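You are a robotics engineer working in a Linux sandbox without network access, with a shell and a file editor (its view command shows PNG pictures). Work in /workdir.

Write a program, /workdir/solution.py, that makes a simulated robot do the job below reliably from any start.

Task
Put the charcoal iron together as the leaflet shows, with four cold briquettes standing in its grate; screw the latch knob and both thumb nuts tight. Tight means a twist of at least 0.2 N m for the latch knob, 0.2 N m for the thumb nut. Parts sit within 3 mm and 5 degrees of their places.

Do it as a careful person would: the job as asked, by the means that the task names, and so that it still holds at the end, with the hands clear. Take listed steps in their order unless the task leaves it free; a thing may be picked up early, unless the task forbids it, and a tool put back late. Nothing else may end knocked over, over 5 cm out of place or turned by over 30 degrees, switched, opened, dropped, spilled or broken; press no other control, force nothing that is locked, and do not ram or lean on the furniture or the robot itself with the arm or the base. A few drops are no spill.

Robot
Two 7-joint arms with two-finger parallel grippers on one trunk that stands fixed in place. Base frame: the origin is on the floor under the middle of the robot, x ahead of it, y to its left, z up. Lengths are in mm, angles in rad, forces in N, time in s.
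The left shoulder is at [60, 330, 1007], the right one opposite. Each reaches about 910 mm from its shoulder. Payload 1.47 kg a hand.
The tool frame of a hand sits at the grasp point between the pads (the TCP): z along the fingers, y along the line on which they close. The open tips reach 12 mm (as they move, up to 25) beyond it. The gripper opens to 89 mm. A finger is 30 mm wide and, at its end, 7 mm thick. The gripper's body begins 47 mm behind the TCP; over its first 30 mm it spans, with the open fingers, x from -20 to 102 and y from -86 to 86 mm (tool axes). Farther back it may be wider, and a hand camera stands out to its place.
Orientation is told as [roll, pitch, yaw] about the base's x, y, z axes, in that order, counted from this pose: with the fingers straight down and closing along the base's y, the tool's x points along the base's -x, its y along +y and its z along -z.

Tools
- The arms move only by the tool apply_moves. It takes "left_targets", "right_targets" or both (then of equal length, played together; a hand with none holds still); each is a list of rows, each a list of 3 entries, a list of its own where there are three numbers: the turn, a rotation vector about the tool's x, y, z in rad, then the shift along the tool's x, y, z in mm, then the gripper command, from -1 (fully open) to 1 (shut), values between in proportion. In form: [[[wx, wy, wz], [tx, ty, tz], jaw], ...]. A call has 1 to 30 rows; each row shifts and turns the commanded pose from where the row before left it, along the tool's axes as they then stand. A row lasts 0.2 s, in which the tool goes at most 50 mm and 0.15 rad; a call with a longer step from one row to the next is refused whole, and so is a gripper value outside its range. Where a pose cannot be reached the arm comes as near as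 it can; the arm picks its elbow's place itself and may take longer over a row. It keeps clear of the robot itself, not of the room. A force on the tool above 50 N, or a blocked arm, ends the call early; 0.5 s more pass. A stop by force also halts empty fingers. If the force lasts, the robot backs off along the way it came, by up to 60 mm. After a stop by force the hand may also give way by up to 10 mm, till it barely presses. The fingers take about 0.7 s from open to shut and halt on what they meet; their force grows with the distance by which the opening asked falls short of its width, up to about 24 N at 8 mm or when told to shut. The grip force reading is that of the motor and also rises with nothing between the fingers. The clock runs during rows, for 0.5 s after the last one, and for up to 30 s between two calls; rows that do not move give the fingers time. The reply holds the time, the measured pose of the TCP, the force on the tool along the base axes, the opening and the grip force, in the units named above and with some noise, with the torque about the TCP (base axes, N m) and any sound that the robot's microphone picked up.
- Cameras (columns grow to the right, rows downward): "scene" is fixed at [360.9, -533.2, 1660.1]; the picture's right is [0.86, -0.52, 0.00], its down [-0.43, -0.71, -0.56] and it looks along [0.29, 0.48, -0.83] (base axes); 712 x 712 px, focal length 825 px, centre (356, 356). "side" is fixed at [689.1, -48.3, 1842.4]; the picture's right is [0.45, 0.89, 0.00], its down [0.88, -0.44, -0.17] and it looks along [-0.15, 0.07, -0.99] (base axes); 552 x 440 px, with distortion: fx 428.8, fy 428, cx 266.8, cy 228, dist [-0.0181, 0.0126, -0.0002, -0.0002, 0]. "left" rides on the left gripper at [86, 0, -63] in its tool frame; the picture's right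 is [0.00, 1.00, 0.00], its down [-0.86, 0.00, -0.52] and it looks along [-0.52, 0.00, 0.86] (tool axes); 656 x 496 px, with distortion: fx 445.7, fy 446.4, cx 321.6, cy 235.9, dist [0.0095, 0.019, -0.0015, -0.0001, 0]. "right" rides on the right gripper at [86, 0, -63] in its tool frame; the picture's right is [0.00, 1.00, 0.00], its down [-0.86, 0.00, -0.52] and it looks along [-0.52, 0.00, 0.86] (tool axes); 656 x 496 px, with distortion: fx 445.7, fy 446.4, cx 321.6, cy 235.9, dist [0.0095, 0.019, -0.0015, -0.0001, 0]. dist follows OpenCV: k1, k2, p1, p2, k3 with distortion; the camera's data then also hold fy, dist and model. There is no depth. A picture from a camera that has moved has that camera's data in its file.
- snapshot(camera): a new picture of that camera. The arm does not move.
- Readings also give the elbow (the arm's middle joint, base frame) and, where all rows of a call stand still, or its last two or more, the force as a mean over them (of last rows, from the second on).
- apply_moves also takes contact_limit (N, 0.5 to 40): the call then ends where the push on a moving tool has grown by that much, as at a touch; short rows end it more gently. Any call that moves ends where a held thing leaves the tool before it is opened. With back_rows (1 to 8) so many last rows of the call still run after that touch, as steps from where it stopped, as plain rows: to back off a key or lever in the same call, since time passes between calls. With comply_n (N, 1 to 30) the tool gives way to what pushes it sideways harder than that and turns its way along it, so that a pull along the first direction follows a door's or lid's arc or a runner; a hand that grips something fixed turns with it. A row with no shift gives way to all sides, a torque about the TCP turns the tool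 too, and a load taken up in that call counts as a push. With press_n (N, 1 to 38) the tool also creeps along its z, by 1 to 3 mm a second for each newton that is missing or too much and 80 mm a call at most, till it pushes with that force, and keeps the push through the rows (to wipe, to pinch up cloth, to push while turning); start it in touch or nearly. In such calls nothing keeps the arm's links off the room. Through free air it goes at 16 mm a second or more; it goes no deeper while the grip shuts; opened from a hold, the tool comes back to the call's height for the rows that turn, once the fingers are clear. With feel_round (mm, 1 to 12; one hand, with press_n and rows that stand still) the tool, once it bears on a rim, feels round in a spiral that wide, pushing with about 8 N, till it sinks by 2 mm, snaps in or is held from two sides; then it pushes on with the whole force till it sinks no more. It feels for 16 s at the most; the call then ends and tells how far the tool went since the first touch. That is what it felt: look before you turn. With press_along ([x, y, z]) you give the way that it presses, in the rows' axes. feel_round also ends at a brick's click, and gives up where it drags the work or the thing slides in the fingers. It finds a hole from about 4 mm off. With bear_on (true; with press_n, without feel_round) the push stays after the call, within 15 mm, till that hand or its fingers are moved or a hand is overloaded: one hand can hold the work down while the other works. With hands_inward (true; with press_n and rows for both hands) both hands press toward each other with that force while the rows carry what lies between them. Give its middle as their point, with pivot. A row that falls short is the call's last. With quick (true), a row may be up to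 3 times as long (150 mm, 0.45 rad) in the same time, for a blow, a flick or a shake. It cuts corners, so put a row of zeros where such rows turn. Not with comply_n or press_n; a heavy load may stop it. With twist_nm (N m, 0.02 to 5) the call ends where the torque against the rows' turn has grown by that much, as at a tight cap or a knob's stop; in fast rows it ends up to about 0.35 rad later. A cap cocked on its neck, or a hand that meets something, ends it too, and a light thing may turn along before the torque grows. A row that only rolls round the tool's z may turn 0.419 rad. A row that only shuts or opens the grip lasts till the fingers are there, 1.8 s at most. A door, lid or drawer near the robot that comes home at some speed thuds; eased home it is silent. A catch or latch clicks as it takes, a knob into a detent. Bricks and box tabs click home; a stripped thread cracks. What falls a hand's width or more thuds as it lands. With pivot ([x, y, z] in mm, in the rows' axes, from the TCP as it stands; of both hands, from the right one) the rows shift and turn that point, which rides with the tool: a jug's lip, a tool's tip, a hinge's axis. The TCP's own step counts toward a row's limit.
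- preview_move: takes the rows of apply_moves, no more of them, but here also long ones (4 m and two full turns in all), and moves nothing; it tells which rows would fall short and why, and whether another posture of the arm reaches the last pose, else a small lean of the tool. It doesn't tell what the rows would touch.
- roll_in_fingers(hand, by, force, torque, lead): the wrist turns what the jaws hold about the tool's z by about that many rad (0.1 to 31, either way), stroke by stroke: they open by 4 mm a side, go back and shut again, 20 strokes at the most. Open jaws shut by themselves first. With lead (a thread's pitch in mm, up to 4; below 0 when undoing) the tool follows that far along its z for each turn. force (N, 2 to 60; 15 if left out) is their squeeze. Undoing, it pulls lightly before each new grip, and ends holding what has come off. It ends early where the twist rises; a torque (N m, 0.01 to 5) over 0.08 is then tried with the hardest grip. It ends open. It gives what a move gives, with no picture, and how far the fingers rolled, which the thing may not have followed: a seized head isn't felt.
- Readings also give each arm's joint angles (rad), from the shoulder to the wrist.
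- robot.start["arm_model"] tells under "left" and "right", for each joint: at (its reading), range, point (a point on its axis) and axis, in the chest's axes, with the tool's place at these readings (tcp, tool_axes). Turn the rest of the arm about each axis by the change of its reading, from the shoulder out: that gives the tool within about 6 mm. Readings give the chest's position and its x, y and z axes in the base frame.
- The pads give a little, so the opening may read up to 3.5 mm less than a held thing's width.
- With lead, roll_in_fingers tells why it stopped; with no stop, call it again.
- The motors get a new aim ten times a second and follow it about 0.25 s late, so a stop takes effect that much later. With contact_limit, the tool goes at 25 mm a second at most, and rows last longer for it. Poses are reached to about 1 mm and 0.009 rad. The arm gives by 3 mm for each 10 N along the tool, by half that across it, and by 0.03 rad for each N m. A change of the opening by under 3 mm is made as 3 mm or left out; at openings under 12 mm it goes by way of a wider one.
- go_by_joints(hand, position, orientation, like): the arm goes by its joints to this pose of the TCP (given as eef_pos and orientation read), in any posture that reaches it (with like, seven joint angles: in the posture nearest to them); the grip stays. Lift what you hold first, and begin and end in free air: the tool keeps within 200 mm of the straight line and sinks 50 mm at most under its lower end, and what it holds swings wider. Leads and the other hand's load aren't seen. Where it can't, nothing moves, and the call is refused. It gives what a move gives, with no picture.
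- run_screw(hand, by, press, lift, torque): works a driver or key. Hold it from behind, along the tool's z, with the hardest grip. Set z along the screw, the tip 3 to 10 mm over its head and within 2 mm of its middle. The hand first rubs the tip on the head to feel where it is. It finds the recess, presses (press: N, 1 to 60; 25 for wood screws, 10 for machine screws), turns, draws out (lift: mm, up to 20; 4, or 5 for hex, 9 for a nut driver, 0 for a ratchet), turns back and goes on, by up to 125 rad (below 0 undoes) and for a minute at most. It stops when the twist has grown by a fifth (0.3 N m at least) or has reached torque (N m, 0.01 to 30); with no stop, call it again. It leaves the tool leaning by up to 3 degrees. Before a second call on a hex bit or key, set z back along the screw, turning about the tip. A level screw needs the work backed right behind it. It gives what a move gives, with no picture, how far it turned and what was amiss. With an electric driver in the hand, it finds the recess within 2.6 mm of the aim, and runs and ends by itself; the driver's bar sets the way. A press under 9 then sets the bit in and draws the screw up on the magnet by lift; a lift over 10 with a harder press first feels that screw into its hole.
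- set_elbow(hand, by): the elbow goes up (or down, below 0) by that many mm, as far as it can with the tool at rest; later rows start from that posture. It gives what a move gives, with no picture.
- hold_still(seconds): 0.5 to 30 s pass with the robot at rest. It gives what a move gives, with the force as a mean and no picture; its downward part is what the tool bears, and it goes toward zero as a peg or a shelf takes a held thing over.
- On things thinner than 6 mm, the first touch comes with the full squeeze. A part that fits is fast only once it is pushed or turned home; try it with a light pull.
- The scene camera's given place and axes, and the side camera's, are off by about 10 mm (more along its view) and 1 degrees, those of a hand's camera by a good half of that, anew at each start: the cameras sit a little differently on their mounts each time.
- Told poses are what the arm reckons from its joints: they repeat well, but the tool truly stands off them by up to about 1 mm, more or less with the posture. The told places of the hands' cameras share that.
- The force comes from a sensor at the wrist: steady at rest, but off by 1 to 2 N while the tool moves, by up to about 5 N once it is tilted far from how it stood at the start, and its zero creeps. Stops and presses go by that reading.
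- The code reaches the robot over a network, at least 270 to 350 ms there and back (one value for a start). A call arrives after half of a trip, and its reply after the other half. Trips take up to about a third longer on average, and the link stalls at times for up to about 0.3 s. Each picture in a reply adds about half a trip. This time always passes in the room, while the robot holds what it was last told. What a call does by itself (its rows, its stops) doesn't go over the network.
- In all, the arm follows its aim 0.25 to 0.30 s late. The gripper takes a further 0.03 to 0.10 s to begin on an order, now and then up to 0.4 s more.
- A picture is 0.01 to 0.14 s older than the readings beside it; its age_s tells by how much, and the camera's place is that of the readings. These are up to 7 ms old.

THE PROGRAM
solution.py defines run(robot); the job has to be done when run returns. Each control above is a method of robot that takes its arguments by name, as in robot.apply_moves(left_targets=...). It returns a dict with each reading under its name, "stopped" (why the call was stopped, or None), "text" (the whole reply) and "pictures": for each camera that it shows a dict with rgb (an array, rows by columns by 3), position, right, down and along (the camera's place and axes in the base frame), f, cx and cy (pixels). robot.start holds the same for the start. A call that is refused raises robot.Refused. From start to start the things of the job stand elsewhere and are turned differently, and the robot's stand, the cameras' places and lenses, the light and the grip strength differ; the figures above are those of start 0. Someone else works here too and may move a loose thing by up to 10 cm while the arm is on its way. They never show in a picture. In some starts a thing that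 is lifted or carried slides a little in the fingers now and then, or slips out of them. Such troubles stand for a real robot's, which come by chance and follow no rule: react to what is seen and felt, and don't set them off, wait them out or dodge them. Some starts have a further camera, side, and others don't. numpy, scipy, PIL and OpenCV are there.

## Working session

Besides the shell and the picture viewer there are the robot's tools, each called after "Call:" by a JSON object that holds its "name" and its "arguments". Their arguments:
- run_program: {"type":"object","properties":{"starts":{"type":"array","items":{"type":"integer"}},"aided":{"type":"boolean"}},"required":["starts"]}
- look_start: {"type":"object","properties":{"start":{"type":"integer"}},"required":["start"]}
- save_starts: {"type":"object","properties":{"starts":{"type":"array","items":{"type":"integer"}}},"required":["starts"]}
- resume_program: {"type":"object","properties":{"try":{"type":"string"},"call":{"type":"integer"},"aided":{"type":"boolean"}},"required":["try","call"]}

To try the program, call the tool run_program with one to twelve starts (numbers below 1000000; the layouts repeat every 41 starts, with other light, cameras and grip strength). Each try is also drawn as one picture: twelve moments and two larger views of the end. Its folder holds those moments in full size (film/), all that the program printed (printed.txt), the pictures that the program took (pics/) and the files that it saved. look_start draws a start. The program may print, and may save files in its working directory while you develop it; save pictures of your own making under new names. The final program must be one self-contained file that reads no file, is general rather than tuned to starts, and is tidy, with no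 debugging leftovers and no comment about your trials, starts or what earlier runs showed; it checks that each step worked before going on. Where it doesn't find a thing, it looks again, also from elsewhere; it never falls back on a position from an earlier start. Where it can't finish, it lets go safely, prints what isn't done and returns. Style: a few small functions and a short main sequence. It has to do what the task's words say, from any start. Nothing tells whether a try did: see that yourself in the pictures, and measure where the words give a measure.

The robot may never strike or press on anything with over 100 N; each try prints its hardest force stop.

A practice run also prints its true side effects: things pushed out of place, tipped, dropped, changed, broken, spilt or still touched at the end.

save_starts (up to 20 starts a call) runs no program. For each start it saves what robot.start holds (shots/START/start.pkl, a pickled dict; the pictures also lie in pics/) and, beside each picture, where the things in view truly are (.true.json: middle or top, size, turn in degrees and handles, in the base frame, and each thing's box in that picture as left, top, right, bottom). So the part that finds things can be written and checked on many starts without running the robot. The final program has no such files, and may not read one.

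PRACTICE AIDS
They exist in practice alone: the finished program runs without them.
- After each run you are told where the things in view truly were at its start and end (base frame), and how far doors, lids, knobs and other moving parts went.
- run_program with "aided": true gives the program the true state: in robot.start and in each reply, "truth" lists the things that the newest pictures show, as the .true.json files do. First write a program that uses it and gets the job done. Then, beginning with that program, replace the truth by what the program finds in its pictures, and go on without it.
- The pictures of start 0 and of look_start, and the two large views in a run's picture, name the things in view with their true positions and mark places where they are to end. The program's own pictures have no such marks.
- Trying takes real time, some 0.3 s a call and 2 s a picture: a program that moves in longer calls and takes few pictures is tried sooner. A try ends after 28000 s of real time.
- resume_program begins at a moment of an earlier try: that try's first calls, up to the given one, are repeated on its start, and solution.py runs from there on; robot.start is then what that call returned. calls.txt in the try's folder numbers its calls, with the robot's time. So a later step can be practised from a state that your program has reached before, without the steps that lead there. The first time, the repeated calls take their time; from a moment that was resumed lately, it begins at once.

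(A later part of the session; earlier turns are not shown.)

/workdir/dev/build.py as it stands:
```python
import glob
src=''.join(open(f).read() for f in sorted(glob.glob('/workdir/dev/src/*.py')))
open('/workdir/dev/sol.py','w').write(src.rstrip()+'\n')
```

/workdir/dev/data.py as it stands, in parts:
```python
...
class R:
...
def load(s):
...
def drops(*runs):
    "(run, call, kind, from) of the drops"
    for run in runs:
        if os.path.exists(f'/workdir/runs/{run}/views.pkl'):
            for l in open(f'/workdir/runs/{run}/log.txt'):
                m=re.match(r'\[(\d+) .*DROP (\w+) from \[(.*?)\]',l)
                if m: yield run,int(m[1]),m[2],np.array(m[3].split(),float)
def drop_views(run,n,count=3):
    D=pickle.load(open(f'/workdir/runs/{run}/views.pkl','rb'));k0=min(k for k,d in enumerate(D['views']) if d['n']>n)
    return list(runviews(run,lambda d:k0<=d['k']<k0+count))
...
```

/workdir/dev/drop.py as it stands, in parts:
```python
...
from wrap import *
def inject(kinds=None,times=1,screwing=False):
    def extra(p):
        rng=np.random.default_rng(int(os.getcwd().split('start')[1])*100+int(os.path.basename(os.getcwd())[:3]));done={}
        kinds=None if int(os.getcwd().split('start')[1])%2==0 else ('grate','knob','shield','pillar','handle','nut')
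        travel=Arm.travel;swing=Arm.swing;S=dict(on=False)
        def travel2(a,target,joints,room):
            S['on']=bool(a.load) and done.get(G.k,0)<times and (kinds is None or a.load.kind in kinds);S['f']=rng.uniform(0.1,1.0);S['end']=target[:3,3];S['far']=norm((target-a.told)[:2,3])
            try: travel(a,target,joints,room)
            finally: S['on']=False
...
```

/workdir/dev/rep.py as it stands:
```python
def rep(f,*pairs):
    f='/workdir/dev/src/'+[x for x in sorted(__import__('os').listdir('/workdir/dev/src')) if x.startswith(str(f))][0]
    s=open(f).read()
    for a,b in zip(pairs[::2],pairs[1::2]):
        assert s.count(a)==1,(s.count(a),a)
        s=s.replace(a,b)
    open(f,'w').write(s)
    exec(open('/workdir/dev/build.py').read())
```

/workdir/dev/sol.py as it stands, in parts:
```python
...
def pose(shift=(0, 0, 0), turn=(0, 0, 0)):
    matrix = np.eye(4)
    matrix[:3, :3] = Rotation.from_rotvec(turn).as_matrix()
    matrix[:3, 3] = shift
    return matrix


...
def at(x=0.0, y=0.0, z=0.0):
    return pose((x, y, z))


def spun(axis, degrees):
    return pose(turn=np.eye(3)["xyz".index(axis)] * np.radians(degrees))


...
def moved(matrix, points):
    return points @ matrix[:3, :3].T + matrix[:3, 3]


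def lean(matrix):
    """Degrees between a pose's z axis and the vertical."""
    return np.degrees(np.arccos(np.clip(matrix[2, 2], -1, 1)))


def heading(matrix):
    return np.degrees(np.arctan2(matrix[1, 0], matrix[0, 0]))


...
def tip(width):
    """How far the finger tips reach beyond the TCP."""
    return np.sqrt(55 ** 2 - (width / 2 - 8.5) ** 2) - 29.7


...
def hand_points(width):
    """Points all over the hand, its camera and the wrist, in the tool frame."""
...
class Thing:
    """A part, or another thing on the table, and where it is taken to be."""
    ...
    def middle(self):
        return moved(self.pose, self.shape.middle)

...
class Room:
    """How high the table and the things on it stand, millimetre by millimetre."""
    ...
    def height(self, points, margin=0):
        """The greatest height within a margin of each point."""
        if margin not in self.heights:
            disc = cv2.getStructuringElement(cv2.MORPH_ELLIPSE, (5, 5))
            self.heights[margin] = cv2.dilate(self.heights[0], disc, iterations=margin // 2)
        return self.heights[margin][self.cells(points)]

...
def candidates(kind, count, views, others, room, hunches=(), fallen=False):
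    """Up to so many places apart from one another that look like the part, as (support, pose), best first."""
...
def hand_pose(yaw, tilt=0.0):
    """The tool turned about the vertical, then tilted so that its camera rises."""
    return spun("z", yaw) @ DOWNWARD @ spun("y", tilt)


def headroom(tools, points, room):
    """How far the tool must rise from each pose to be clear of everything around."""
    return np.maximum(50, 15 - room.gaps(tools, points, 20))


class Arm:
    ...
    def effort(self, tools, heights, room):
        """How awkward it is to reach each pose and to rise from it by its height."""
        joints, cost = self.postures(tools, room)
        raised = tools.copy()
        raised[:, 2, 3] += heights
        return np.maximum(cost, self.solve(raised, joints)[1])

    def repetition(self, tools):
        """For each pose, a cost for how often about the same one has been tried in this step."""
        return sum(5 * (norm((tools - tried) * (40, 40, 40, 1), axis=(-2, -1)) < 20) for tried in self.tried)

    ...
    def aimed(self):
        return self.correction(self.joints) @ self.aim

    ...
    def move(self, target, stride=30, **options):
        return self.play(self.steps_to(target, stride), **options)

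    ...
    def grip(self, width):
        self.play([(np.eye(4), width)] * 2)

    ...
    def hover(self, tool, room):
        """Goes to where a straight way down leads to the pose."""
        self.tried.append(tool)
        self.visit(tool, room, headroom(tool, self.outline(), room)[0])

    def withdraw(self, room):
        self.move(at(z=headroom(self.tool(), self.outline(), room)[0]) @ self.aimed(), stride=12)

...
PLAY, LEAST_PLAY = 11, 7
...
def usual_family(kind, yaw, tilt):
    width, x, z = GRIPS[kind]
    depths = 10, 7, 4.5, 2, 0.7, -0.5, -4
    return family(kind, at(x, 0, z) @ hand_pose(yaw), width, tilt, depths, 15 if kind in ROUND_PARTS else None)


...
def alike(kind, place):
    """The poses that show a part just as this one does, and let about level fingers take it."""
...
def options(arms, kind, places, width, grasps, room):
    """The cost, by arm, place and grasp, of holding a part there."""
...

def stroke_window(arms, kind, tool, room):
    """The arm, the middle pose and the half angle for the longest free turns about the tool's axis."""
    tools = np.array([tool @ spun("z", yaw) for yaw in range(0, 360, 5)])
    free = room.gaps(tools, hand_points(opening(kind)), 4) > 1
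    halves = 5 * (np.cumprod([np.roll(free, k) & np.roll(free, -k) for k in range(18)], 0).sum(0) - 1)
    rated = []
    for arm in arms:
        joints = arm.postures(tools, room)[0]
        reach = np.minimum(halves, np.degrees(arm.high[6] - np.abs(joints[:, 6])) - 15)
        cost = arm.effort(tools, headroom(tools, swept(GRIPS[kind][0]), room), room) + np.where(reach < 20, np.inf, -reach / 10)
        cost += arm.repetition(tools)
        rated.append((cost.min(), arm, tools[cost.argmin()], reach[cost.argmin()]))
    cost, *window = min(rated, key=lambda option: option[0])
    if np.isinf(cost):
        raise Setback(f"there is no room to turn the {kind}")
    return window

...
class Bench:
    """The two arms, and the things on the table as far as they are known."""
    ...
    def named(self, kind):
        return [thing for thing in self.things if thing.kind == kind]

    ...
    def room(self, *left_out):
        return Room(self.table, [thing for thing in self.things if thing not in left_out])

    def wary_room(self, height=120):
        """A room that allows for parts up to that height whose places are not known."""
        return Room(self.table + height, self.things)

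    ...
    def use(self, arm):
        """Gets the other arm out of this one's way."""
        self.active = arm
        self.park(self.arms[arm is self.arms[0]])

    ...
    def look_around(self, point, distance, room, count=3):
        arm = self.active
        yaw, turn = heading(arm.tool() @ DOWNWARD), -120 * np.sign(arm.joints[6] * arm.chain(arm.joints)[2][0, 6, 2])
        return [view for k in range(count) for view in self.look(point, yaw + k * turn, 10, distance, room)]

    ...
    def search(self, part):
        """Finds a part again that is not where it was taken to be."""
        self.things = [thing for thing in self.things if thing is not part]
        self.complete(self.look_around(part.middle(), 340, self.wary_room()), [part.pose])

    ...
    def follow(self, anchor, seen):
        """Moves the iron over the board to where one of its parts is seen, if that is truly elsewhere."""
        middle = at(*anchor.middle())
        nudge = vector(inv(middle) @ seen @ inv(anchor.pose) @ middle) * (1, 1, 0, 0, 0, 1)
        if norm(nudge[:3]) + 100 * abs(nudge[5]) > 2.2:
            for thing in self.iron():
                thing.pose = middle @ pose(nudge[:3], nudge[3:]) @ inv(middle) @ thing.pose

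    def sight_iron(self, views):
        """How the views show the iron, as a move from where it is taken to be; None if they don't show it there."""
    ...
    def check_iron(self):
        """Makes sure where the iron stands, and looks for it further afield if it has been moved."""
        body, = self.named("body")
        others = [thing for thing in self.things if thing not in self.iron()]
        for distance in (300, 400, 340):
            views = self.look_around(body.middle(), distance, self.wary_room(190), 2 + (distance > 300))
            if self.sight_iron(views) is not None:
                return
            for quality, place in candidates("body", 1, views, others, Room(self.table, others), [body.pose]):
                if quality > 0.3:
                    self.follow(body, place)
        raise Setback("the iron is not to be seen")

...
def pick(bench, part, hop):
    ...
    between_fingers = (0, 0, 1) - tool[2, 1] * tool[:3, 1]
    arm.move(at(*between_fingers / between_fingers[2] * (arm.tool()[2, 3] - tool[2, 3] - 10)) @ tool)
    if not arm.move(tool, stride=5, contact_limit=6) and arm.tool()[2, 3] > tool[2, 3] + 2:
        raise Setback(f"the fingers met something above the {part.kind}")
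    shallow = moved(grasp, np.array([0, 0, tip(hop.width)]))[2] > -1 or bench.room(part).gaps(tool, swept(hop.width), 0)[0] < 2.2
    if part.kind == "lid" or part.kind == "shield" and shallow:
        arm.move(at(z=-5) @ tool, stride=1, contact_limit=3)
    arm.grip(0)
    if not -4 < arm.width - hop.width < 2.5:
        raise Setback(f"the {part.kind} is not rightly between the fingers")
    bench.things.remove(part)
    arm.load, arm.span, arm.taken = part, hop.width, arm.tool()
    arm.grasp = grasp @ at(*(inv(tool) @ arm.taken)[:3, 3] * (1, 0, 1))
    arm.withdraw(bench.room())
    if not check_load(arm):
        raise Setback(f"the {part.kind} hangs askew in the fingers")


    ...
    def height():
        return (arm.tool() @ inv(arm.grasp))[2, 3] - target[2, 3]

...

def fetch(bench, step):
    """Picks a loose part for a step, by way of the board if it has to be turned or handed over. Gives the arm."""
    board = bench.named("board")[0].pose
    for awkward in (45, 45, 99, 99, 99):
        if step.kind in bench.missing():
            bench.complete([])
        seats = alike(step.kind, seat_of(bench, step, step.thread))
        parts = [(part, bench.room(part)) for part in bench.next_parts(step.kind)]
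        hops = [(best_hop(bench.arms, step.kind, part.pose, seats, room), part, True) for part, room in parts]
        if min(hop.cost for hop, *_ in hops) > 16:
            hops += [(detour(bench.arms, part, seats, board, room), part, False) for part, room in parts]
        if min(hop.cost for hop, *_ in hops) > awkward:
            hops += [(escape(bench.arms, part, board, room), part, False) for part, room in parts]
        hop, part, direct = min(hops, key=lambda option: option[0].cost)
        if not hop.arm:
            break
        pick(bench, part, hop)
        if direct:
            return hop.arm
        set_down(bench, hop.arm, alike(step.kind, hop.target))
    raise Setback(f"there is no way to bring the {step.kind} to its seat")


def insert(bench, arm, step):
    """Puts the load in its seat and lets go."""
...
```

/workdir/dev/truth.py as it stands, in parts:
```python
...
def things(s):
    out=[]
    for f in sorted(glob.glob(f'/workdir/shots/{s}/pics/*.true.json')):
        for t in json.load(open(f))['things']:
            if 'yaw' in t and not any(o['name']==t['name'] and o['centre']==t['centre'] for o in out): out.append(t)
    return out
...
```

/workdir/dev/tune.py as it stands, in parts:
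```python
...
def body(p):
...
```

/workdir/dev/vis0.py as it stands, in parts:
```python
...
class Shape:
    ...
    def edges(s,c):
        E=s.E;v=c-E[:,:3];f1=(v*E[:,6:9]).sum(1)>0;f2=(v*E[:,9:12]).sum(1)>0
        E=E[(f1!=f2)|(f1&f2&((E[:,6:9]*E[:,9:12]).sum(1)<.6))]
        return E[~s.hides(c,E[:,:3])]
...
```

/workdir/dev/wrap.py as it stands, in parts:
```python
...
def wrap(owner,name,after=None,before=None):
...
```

```bash
cd /workdir/dev; python3 - <<'E'
from rep import rep
rep(7,'''            views = self.look_around(body.middle(), distance, self.wary_room(190), 2 + (distance > 300))
            if self.sight_iron(views) is not None:
                return
            for quality, place in candidates("body", 1, views, others, Room(self.table, others), [body.pose]):
                if quality > 0.3:
                    self.follow(body, place)
''','''            views, before = self.look_around(body.middle(), distance, self.wary_room(190), 2 + (distance > 300)), body.pose
            if self.sight_iron(views) is not None:
                return
            for _, place in candidates("body", 1, views, others, Room(self.table, others), [before]):
                self.follow(body, place)
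                if self.sight_iron(views) is None:
                    self.follow(body, before)
''')
rep(6,'''def stroke_window(''','''def drags(arms, part, room):
    """Ways to draw a flat part under the finger tips to where it can be gripped, as (cost, arm, tool, shift)."""
    (width, _, grasps, _), edges = usual_family(part.kind, 0, 0), part.shape.edges["point"]
    spots = moved(part.pose, part.shape.middle + np.mgrid[-50:51:25, -10:11:10, :1].reshape(3, -1).T)
    spots[:, 2] = Room(0, [part]).height(spots, 4) + tip(0)
    tools = np.array([at(*spot) @ hand_pose(yaw) for spot in spots for yaw in range(0, 360, 30)])
    tools = tools[room.gaps(tools, hand_points(0), 4) > 1]
    for far, bearing in itertools.product((45, 80, 120), range(0, 360, 30) if len(tools) else ()):
        way = np.array([at(*spun("z", bearing)[:3, 0] * gone) for gone in np.linspace(0, far, 8)])
        gaps, flat = room.gaps(way @ part.pose, edges, 0), at(*(way[-1] @ part.pose)[:3, 3]) @ spun("z", heading(part.pose))
        if gaps.min() < min(gaps[0], 0) - 2 or abs(room.height(flat[:3, 3]) - room.height(part.middle())) > 14:
            continue
        flat = at(z=-room.gaps(flat, edges, 0)[0]) @ flat
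        cost = options(arms, part.kind, alike(part.kind, flat), width, grasps, room).min() + far / 20
        cost += 30 * abs(part.pose[2, 1] * part.pose[:3, 0] @ way[-1, :3, 3] / far)
        free = tools[room.gaps(way[:, None] @ tools, hand_points(0), 4).reshape(8, -1).min(0) > 1] if cost < 60 else ()
        for arm in arms if len(free) else ():
            costs = arm.effort(free, headroom(free, hand_points(0), room), room) + arm.effort(way[-1] @ free, 50, room)
            costs += norm(free[:, :2, 3] - part.middle()[:2], axis=1) / 10 + arm.repetition(free)
            yield cost + costs.min(), arm, free[costs.argmin()], way[-1]


def stroke_window(''')
rep(8,'''def fetch(bench, step):''','''def draw_out(bench, part):
    """Draws a flat part that cannot be gripped into the open, and finds it again. Tells whether there was a way."""
    cost, *way = min(drags(bench.arms, part, bench.room(part)), key=lambda option: option[0], default=[np.inf])
    if np.isinf(cost):
        return False
    arm, tool, shift = way
    bench.use(arm)
    arm.grip(0)
    arm.hover(tool, bench.room())
    arm.move(at(z=-5) @ tool, stride=4, contact_limit=3)
    arm.move(shift @ arm.aimed(), stride=4, press_n=8)
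    arm.withdraw(bench.room())
    bench.search(part)
    return True


def fetch(bench, step):''','''        if not hop.arm:
            break
''','''        if hop.cost > awkward and step.kind in ("shield", "handle") and draw_out(bench, part):
            continue
        if not hop.arm:
            break
''','''    if not -4 < arm.width - hop.width < 2.5:
        raise''','''    if not -4 < arm.width - hop.width < 2.5:
        arm.grip(round(max(arm.width, hop.width) + LEAST_PLAY))
        arm.withdraw(bench.room())
        bench.search(part)
        raise''')
E
cat > f11.py <<'E'
"drops: find, then plan a drag"
from data import *
import time
for c in sys.argv[1:]:
    run,n=c.split(':');run=run[:3]+'_start'+run[4:];n=int(n);kind=[k for r,m,k,p in drops(run) if m==n][0]
    V=drop_views(run,n);th=V[0].things;D=pickle.load(open(f'/workdir/runs/{run}/views.pkl','rb'));r=R();r.start=D['start'];b=Bench(r);b.things=th;b.table=th[0].pose[2,3]-12
    q,y=candidates(kind,1,V,th,b.room(),(),True)[0];part=Thing(kind,y);b.things.append(part);room=b.room(part);t=time.time()
    W=sorted(drags(b.arms,part,room),key=lambda o:o[0])
    print(c,kind,f"q{q:.2f} {part.middle().round()} lean{lean(y):.0f} head{heading(y):.0f} iron{b.named('body')[0].middle()[:2].round()} {time.time()-t:.0f}s n{len(W)}",*[(round(o[0]),o[1].name,str((o[2][:3,3]-part.middle()).round()),str(o[3][:2,3].round())) for o in W[:2]],flush=True)
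E
grep -h -e "DROP shield" -e "DROP handle" ../runs/0{29,30}_*/log.txt /dev/null | wc -l; python3 - <<'E'
import sys;sys.path.insert(0,'/workdir/dev')
from data import *
print(*[f"{r[:3]}_{r.split('start')[1]}:{n}" for r,n,k,p in drops(*sorted(os.path.basename(x) for x in glob.glob('/workdir/runs/0[23][029]_*'))) if k in('shield','handle')],file=open('/tmp/cases','w'))
E
python3 f11.py $(cat /tmp/cases)
```

```text
12
029_48:1313 shield q0.84 [ 467. -237.  759.] lean12 head-80 iron[465.   3.] 4s n30 (11, 'right', '[ 0.  0. 27.]', '[-45.   0.]') (11, 'left', '[ 0.  0. 27.]', '[-45.   0.]')
029_56:1643 shield q0.70 [649.  35. 754.] lean0 head77 iron[565.  52.] 1s n6 (8, 'left', '[15. 22. 26.]', '[40. 69.]') (9, 'left', '[15. 22. 26.]', '[ 60. 104.]')
029_69:1228 shield q0.70 [650. -62. 835.] lean19 head-3 iron[615.   2.] 1s n8 (9, 'right', '[25. -1. 27.]', '[-23. -39.]') (18, 'right', '[ 49. -12.  23.]', '[-45.   0.]')
030_107:416 shield q0.86 [ 532. -222.  753.] lean0 head-0 iron[565. -48.] 3s n26 (6, 'right', '[ 0.  0. 26.]', '[-120.    0.]') (6, 'right', '[ 0.  0. 26.]', '[-104.  -60.]')
030_107:647 handle q0.37 [516. -28. 836.] lean0 head99 iron[565. -48.] 0s n2 (5, 'right', '[ 0.  0. 36.]', '[ -0. -45.]') (5, 'left', '[ 0.  0. 36.]', '[ -0. -45.]')
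030_110:1376 shield q0.84 [ 646. -207.  753.] lean0 head-8 iron[615.   3.] 6s n50 (2, 'right', '[ 0.  0. 26.]', '[-45.   0.]') (2, 'right', '[ 0.  0. 26.]', '[-39. -23.]')
030_110:1571 handle q0.68 [808. -18. 754.] lean4 head103 iron[615.   3.] 0s n0
030_111:412 shield q0.88 [ 626. -303.  753.] lean0 head-125 iron[616. -98.] 2s n16 (10, 'right', '[ 0.  0. 26.]', '[-45.   0.]') (10, 'right', '[ 0.  0. 26.]', '[-39. -23.]')
030_111:999 handle q0.86 [ 717. -280.  767.] lean4 head-127 iron[616. -96.] 7s n38 (2, 'right', '[ 0.  0. 36.]', '[-39.  22.]') (3, 'right', '[ 0.  0. 36.]', '[ 23. -39.]')
030_87:1148 shield q0.74 [ 638. -126.  762.] lean17 head-103 iron[565. -47.] 0s n4 (11, 'right', '[ 0.  0. 27.]', '[ -0. -45.]') (18, 'right', '[ 9. -2. 30.]', '[39. 22.]')
030_94:1799 shield q0.89 [ 553. -350.  763.] lean6 head-104 iron[515. -97.] 2s n12 (2, 'right', '[ 0.  0. 27.]', '[-45.   0.]') (2, 'right', '[ 0.  0. 27.]', '[-39.  22.]')
030_97:434 shield q0.85 [ 563. -110.  753.] lean0 head158 iron[565.  52.] 2s n18 (7, 'right', '[-4. -9. 26.]', '[-120.    0.]') (7, 'left', '[-4. -9. 26.]', '[-120.    0.]')
032_124:705 shield q0.31 [ 326. -266.  745.] lean14 head90 iron[ 515. -148.] 3s n14 (6, 'left', '[ 0.  0. 27.]', '[-39.  22.]') (7, 'right', '[10. -0. 30.]', '[-39.  22.]')
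032_126:634 shield q0.61 [428.  23. 748.] lean15 head45 iron[615.   2.] 5s n52 (5, 'left', '[ 7. -7. 29.]', '[-39.  22.]') (5, 'left', '[ 7. -7. 29.]', '[ 39. -23.]')Traceback (most recent call last):
  File "/workdir/dev/f11.py", line 9, in <module>
    print(c,kind,f"q{q:.2f} {part.middle().round()} lean{lean(y):.0f} head{heading(y):.0f} iron{b.named('body')[0].middle()[:2].round()} {time.time()-t:.0f}s n{len(W)}",*[(round(o[0]),o[1].name,str((o[2][:3,3]-part.middle()).round()),str(o[3][:2,3].round())) for o in W[:2]],flush=True)
                                                                                                                                                                            ~~~~~^^^^^^
OverflowError: cannot convert float infinity to integer
```

```bash
cd /workdir/dev; sed -i 's/(round(o\[0\]),o\[1\].name/(f"{o[0]:.0f}",o[1].name/; s/W\[:2\]/W[:1]/' f11.py; python3 f11.py $(tr ' ' '\n' < /tmp/cases | grep 032_1[23][179]); cat > drop2.py <<'E'
"dev: drops only the shield and the handle, several times"
import wrap,drop,sol
def main(robot,kinds=('lid','shield','pillar','handle'),times=2):
    wrap.STEPS=[s for s in sol.STEPS if s.kind in kinds]
    wrap.wrap(sol,'draw_out',after=lambda r,*a:r)
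    wrap.main(robot,extra=drop.inject(('shield','handle'),times))
E
sed -i "s/        kinds=None if int(os.getcwd().split('start')\[1\])%2==0 else \(.*\)/        kinds=only or (None if int(os.getcwd().split('start')[1])%2==0 else \1)/; s/def inject(kinds=None/def inject(only=None/; s/or n>=6/or n>=9/" drop.py; sed -n 6,9p drop.py | cut -c1-200; cat > ../solution.py <<'E'
import sys
sys.path.insert(0, '/workdir/dev')
import drop2
def run(robot):
    drop2.main(robot)
E
python3 -c "import drop2"
```

```text
032_127:557 shield q0.72 [729.  18. 753.] lean0 head60 iron[615.  52.] 1s n2 ('23', 'right', '[-16. -48.  26.]', '[ -60. -104.]')
032_129:417 shield q0.87 [ 470. -157.  753.] lean0 head89 iron[ 565. -148.] 1s n14 ('10', 'left', '[ 0.  0. 26.]', '[-23. -39.]')
032_131:478 shield q0.81 [468. -62. 752.] lean0 head116 iron[615.   2.] 8s n54 ('2', 'right', '[ 0.  0. 26.]', '[-39.  22.]')
032_131:680 handle q0.87 [473. -21. 762.] lean0 head120 iron[615.   2.] 9s n52 ('2', 'right', '[ 0.  0. 36.]', '[-39. -23.]')
032_137:440 shield q0.77 [ 562. -307.  760.] lean14 head-143 iron[ 565. -147.] 3s n32 ('5', 'right', '[ 0.  0. 27.]', '[ 40. -69.]')
032_139:490 shield q0.77 [693. -12. 764.] lean58 head91 iron[465. -48.] 0s n0
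def inject(only=None,times=1,screwing=False):
    def extra(p):
        rng=np.random.default_rng(int(os.getcwd().split('start')[1])*100+int(os.path.basename(os.getcwd())[:3]));done={}
        kinds=only or (None if int(os.getcwd().split('start')[1])%2==0 else ('grate','knob','shield','pillar','handle','nut'))
```

Call:
{"name": "run_program", "arguments": {"starts": [165,168,170,174,177,180], "aided": true}}

```text
start 165: the program ran to its end; ended at 714 s after 388 calls; force stops 0; side effects: heat shield was dropped, not set down; iron handle was dropped, not set down; picture: runs/038_start165/film.png
truly, at the start (base frame, mm): fire grate middle [611.0, 235.0, 775.0], turned 23.0 degrees; charcoal briquette middle [705.0, 78.0, 754.0], turned -89.0 degrees; charcoal briquette middle [360.0, 24.0, 772.0], turned 130.0 degrees; charcoal briquette middle [531.0, 100.0, 772.0], turned 29.0 degrees; charcoal briquette middle [356.0, 162.0, 772.0], turned 141.0 degrees; iron lid middle [402.0, -506.0, 801.0], turned -95.0 degrees; heat shield middle [555.0, -440.0, 762.0], turned -90.0 degrees; handle pillar middle [321.0, -163.0, 750.0], turned 91.0 degrees; handle pillar middle [652.0, 5.0, 774.0], turned 172.0 degrees; wooden handle middle [630.0, -440.0, 763.0], turned -90.0 degrees; latch knob middle [620.0, -231.0, 766.0], turned -21.0 degrees; thumb nut middle [320.0, -333.0, 747.0], turned -62.0 degrees; thumb nut middle [561.0, -320.0, 759.0], turned -28.0 degrees; charcoal iron middle [515.0, -148.0, 794.0], turned -90.0 degrees; iron parts board middle [510.0, -150.0, 752.0], turned -90.0 degrees
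truly, at the end (base frame, mm): fire grate middle [611.0, 235.0, 775.0], turned 23.0 degrees; charcoal briquette middle [705.0, 78.0, 754.0], turned -89.0 degrees; charcoal briquette middle [360.0, 24.0, 772.0], turned 130.0 degrees; charcoal briquette middle [531.0, 100.0, 772.0], turned 29.0 degrees; charcoal briquette middle [356.0, 162.0, 772.0], turned 141.0 degrees; iron lid middle [515.0, -149.0, 871.0], turned -90.0 degrees; heat shield middle [515.0, -119.0, 839.0], turned 90.0 degrees; handle pillar middle [515.0, -183.0, 863.0], turned -104.0 degrees; handle pillar middle [514.0, -53.0, 863.0], turned 173.0 degrees; wooden handle middle [515.0, -119.0, 897.0], turned 90.0 degrees; latch knob middle [622.0, -228.0, 766.0], turned 67.0 degrees; thumb nut middle [320.0, -333.0, 747.0], turned -62.0 degrees; thumb nut middle [559.0, -317.0, 759.0], turned -25.0 degrees
Setback: the shield slipped out.
Setback: the shield slipped out.
Setback: the handle slipped out.
Setback: the handle slipped out.
The iron is put together.
calls 388 robot 714s real 719s

start 168: the program ran to its end; ended at 1071 s after 611 calls; force stops 0; side effects: none; picture: runs/038_start168/film.png
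truly, at the start (base frame, mm): fire grate middle [539.0, 432.0, 775.0], turned -167.0 degrees; charcoal briquette middle [688.0, 471.0, 772.0], turned 39.0 degrees; charcoal briquette middle [622.0, 265.0, 772.0], turned 147.0 degrees; charcoal briquette middle [428.0, 65.0, 760.0], turned -3.0 degrees; charcoal briquette middle [718.0, 387.0, 772.0], turned 72.0 degrees; iron lid middle [535.0, -245.0, 801.0], turned -90.0 degrees; heat shield middle [655.0, -240.0, 762.0], turned -90.0 degrees; handle pillar middle [413.0, 199.0, 750.0], turned -100.0 degrees; handle pillar middle [518.0, 302.0, 774.0], turned -40.0 degrees; wooden handle middle [730.0, -240.0, 763.0], turned -90.0 degrees; latch knob middle [460.0, 166.0, 766.0], turned 95.0 degrees; thumb nut middle [780.0, 41.0, 750.0], turned -103.0 degrees; thumb nut middle [711.0, -107.0, 759.0], turned -8.0 degrees; charcoal iron middle [615.0, 52.0, 794.0], turned -90.0 degrees; iron parts board middle [610.0, 50.0, 752.0], turned -90.0 degrees
truly, at the end (base frame, mm): fire grate middle [539.0, 432.0, 775.0], turned -167.0 degrees; charcoal briquette middle [688.0, 471.0, 772.0], turned 39.0 degrees; charcoal briquette middle [622.0, 265.0, 772.0], turned 147.0 degrees; charcoal briquette middle [428.0, 65.0, 760.0], turned -3.0 degrees; charcoal briquette middle [718.0, 387.0, 772.0], turned 72.0 degrees; iron lid middle [614.0, 51.0, 871.0], turned -90.0 degrees; heat shield middle [795.0, -93.0, 750.0], turned -137.0 degrees; handle pillar middle [413.0, 199.0, 750.0], turned -100.0 degrees; handle pillar middle [518.0, 302.0, 774.0], turned -40.0 degrees; wooden handle middle [730.0, -240.0, 763.0], turned -90.0 degrees; latch knob middle [463.0, 166.0, 766.0], turned 9.0 degrees; thumb nut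 middle [780.0, 41.0, 750.0], turned -111.0 degrees; thumb nut middle [711.0, -107.0, 759.0], turned -8.0 degrees
Setback: the lid slipped out.
Setback: the shield slipped out.
Setback: the shield slipped out.
Setback: the right arm cannot reach its aim.
Setback: the shield is not where it was.
Setback: the shield is not where it was.
Setback: the shield is not where it was.
Setback: the shield is not where it was.
Setback: the shield is not where it was.
Setback: the shield is not where it was.
GIVE UP shield
Setback: the shield has shifted in the fingers.
The iron is put together.
calls 611 robot 1070s real 955s

start 170: the program ran to its end; ended at 1964 s after 1063 calls; force stops 0; side effects: heat shield was dropped, not set down; iron handle was dropped, not set down; picture: runs/038_start170/film.png
truly, at the start (base frame, mm): fire grate middle [424.0, 161.0, 775.0], turned -83.0 degrees; charcoal briquette middle [594.0, 81.0, 772.0], turned 103.0 degrees; charcoal briquette middle [759.0, 166.0, 754.0], turned -88.0 degrees; charcoal briquette middle [683.0, 53.0, 772.0], turned 85.0 degrees; charcoal briquette middle [671.0, 313.0, 760.0], turned -62.0 degrees; iron lid middle [485.0, -445.0, 801.0], turned -90.0 degrees; heat shield middle [605.0, -440.0, 762.0], turned -90.0 degrees; handle pillar middle [580.0, 169.0, 774.0], turned 73.0 degrees; handle pillar middle [709.0, -171.0, 774.0], turned -57.0 degrees; wooden handle middle [680.0, -440.0, 763.0], turned -90.0 degrees; latch knob middle [676.0, -273.0, 766.0], turned 104.0 degrees; thumb nut middle [390.0, 29.0, 750.0], turned -35.0 degrees; thumb nut middle [696.0, -77.0, 759.0], turned 129.0 degrees; charcoal iron middle [565.0, -148.0, 794.0], turned -90.0 degrees;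 iron parts board middle [560.0, -150.0, 752.0], turned -90.0 degrees
truly, at the end (base frame, mm): fire grate middle [424.0, 161.0, 775.0], turned -83.0 degrees; charcoal briquette middle [594.0, 81.0, 772.0], turned 103.0 degrees; charcoal briquette middle [759.0, 166.0, 754.0], turned -88.0 degrees; charcoal briquette middle [683.0, 53.0, 772.0], turned 85.0 degrees; charcoal briquette middle [671.0, 313.0, 760.0], turned -62.0 degrees; iron lid middle [566.0, -149.0, 871.0], turned -90.0 degrees; heat shield middle [566.0, -119.0, 839.0], turned -90.0 degrees; handle pillar middle [566.0, -54.0, 863.0], turned 60.0 degrees; handle pillar middle [566.0, -184.0, 863.0], turned -148.0 degrees; wooden handle middle [453.0, -112.0, 766.0], turned 79.0 degrees; latch knob middle [680.0, -272.0, 766.0], turned 16.0 degrees; thumb nut middle [390.0, 29.0, 750.0], turned -35.0 degrees; thumb nut middle [696.0, -77.0, 759.0], turned 129.0 degrees
Setback: the shield slipped out.
Setback: the shield slipped out.
Setback: the handle slipped out.
Setback: the handle slipped out.
Setback: not found: handle.
GIVE UP handle
Setback: not found: handle.
The iron is put together.
calls 1063 robot 1963s real 1787s

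start 174: the program ran to its end; ended at 933 s after 533 calls; force stops 0; side effects: heat shield was dropped, not set down; iron handle was dropped, not set down; picture: runs/038_start174/film.png
truly, at the start (base frame, mm): fire grate middle [416.0, 382.0, 775.0], turned -141.0 degrees; charcoal briquette middle [651.0, 260.0, 772.0], turned 2.0 degrees; charcoal briquette middle [454.0, 209.0, 772.0], turned -84.0 degrees; charcoal briquette middle [364.0, 130.0, 772.0], turned -56.0 degrees; charcoal briquette middle [668.0, 66.0, 772.0], turned -149.0 degrees; iron lid middle [435.0, -245.0, 801.0], turned -90.0 degrees; heat shield middle [555.0, -240.0, 762.0], turned -90.0 degrees; handle pillar middle [656.0, 340.0, 774.0], turned 161.0 degrees; handle pillar middle [610.0, -123.0, 774.0], turned 27.0 degrees; wooden handle middle [630.0, -240.0, 763.0], turned -90.0 degrees; latch knob middle [317.0, -182.0, 754.0], turned 160.0 degrees; thumb nut middle [640.0, 161.0, 759.0], turned 165.0 degrees; thumb nut middle [695.0, -99.0, 747.0], turned -87.0 degrees; charcoal iron middle [515.0, 51.0, 794.0], turned -90.0 degrees; iron parts board middle [510.0, 50.0, 752.0], turned -90.0 degrees
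truly, at the end (base frame, mm): fire grate middle [416.0, 382.0, 775.0], turned -141.0 degrees; charcoal briquette middle [651.0, 260.0, 772.0], turned 3.0 degrees; charcoal briquette middle [454.0, 209.0, 772.0], turned -84.0 degrees; charcoal briquette middle [364.0, 130.0, 772.0], turned -56.0 degrees; charcoal briquette middle [668.0, 66.0, 772.0], turned -149.0 degrees; iron lid middle [515.0, 51.0, 871.0], turned -90.0 degrees; heat shield middle [515.0, 81.0, 839.0], turned -90.0 degrees; handle pillar middle [515.0, 147.0, 863.0], turned 130.0 degrees; handle pillar middle [515.0, 16.0, 863.0], turned -14.0 degrees; wooden handle middle [515.0, 81.0, 897.0], turned -90.0 degrees; latch knob middle [317.0, -182.0, 754.0], turned 160.0 degrees; thumb nut middle [640.0, 161.0, 759.0], turned 165.0 degrees; thumb nut middle [695.0, -99.0, 747.0], turned -87.0 degrees
Setback: the shield slipped out.
Setback: the shield slipped out.
Setback: the shield slipped out.
Setback: the handle slipped out.
Setback: the handle slipped out.
The iron is put together.
calls 533 robot 933s real 927s

start 177: the program ran to its end; ended at 1290 s after 685 calls; force stops 0; side effects: heat shield was dropped, not set down; iron handle was dropped, not set down; picture: runs/038_start177/film.png
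truly, at the start (base frame, mm): fire grate middle [415.0, 269.0, 775.0], turned 42.0 degrees; charcoal briquette middle [604.0, 227.0, 772.0], turned 144.0 degrees; charcoal briquette middle [709.0, 142.0, 754.0], turned -91.0 degrees; charcoal briquette middle [657.0, -114.0, 772.0], turned 54.0 degrees; charcoal briquette middle [420.0, 16.0, 772.0], turned -1.0 degrees; iron lid middle [435.0, -395.0, 801.0], turned -90.0 degrees; heat shield middle [555.0, -390.0, 762.0], turned -90.0 degrees; handle pillar middle [521.0, 120.0, 774.0], turned 80.0 degrees; handle pillar middle [325.0, -205.0, 762.0], turned -108.0 degrees; wooden handle middle [630.0, -390.0, 763.0], turned -90.0 degrees; latch knob middle [636.0, -8.0, 766.0], turned -65.0 degrees; thumb nut middle [678.0, -195.0, 753.0], turned 59.0 degrees; thumb nut middle [342.0, -77.0, 753.0], turned 155.0 degrees; charcoal iron middle [515.0, -98.0, 794.0], turned -90.0 degrees; iron parts board middle [510.0, -100.0, 752.0], turned -90.0 degrees
truly, at the end (base frame, mm): fire grate middle [415.0, 269.0, 775.0], turned 42.0 degrees; charcoal briquette middle [604.0, 227.0, 772.0], turned 144.0 degrees; charcoal briquette middle [709.0, 142.0, 754.0], turned -91.0 degrees; charcoal briquette middle [657.0, -114.0, 772.0], turned 54.0 degrees; charcoal briquette middle [419.0, 17.0, 772.0], turned -3.0 degrees; iron lid middle [515.0, -99.0, 871.0], turned -90.0 degrees; heat shield middle [515.0, -69.0, 839.0], turned -90.0 degrees; handle pillar middle [515.0, -4.0, 863.0], turned -177.0 degrees; handle pillar middle [515.0, -134.0, 863.0], turned -109.0 degrees; wooden handle middle [515.0, -69.0, 897.0], turned 90.0 degrees; latch knob middle [639.0, -8.0, 766.0], turned -8.0 degrees; thumb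 nut middle [678.0, -195.0, 752.0], turned 58.0 degrees; thumb nut middle [342.0, -77.0, 753.0], turned 155.0 degrees
Setback: the shield slipped out.
Setback: the shield slipped out.
Setback: there is no way to bring the shield to its seat.
Setback: the handle slipped out.
Setback: the handle slipped out.
The iron is put together.
calls 685 robot 1290s real 1233s

start 180: the program ran to its end; ended at 1599 s after 903 calls; force stops 0; side effects: heat shield is still touched; picture: runs/038_start180/film.png
truly, at the start (base frame, mm): fire grate middle [423.0, 218.0, 775.0], turned 84.0 degrees; charcoal briquette middle [481.0, 361.0, 772.0], turned 47.0 degrees; charcoal briquette middle [281.0, 134.0, 760.0], turned -43.0 degrees; charcoal briquette middle [652.0, 267.0, 754.0], turned 90.0 degrees; charcoal briquette middle [585.0, -58.0, 772.0], turned -119.0 degrees; iron lid middle [385.0, -345.0, 801.0], turned -90.0 degrees; heat shield middle [505.0, -340.0, 762.0], turned -90.0 degrees; handle pillar middle [285.0, -108.0, 762.0], turned -76.0 degrees; handle pillar middle [268.0, 183.0, 762.0], turned -103.0 degrees; wooden handle middle [580.0, -340.0, 763.0], turned -90.0 degrees; latch knob middle [320.0, -17.0, 766.0], turned 179.0 degrees; thumb nut middle [280.0, -217.0, 747.0], turned -38.0 degrees; thumb nut middle [593.0, -154.0, 759.0], turned 45.0 degrees; charcoal iron middle [465.0, -49.0, 794.0], turned -90.0 degrees; teal t-shirt middle [739.0, -408.0, 769.0], its own corners (two of the hem, then the upper outer ends) [[793.0, -392.0, 741.0], [781.0, -455.0, 741.0], [747.0, -508.0, 742.0], [694.0, -392.0, 741.0]], the middle of its top edge [744.0, -462.0, 767.0], 21% lying open; iron parts board middle [460.0,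 -50.0, 752.0], turned -90.0 degrees
truly, at the end (base frame, mm): fire grate middle [423.0, 218.0, 775.0], turned 84.0 degrees; charcoal briquette middle [481.0, 361.0, 772.0], turned 47.0 degrees; charcoal briquette middle [281.0, 134.0, 760.0], turned -43.0 degrees; charcoal briquette middle [652.0, 267.0, 754.0], turned 90.0 degrees; charcoal briquette middle [585.0, -58.0, 772.0], turned -119.0 degrees; iron lid middle [465.0, -49.0, 871.0], turned -90.0 degrees; heat shield middle [156.0, -65.0, 70.0], turned 46.0 degrees; handle pillar middle [285.0, -108.0, 762.0], turned -76.0 degrees; handle pillar middle [268.0, 183.0, 762.0], turned -103.0 degrees; wooden handle middle [580.0, -340.0, 763.0], turned -90.0 degrees; latch knob middle [320.0, -13.0, 766.0], turned 97.0 degrees; thumb nut middle [281.0, -232.0, 747.0], turned 40.0 degrees; thumb nut middle [593.0, -154.0, 759.0], turned 45.0 degrees
Setback: the shield slipped out.
Setback: the shield slipped out.
Setback: not found: shield.
GIVE UP shield
Setback: not found: shield.
The iron is put together.
calls 903 robot 1599s real 1674s
```

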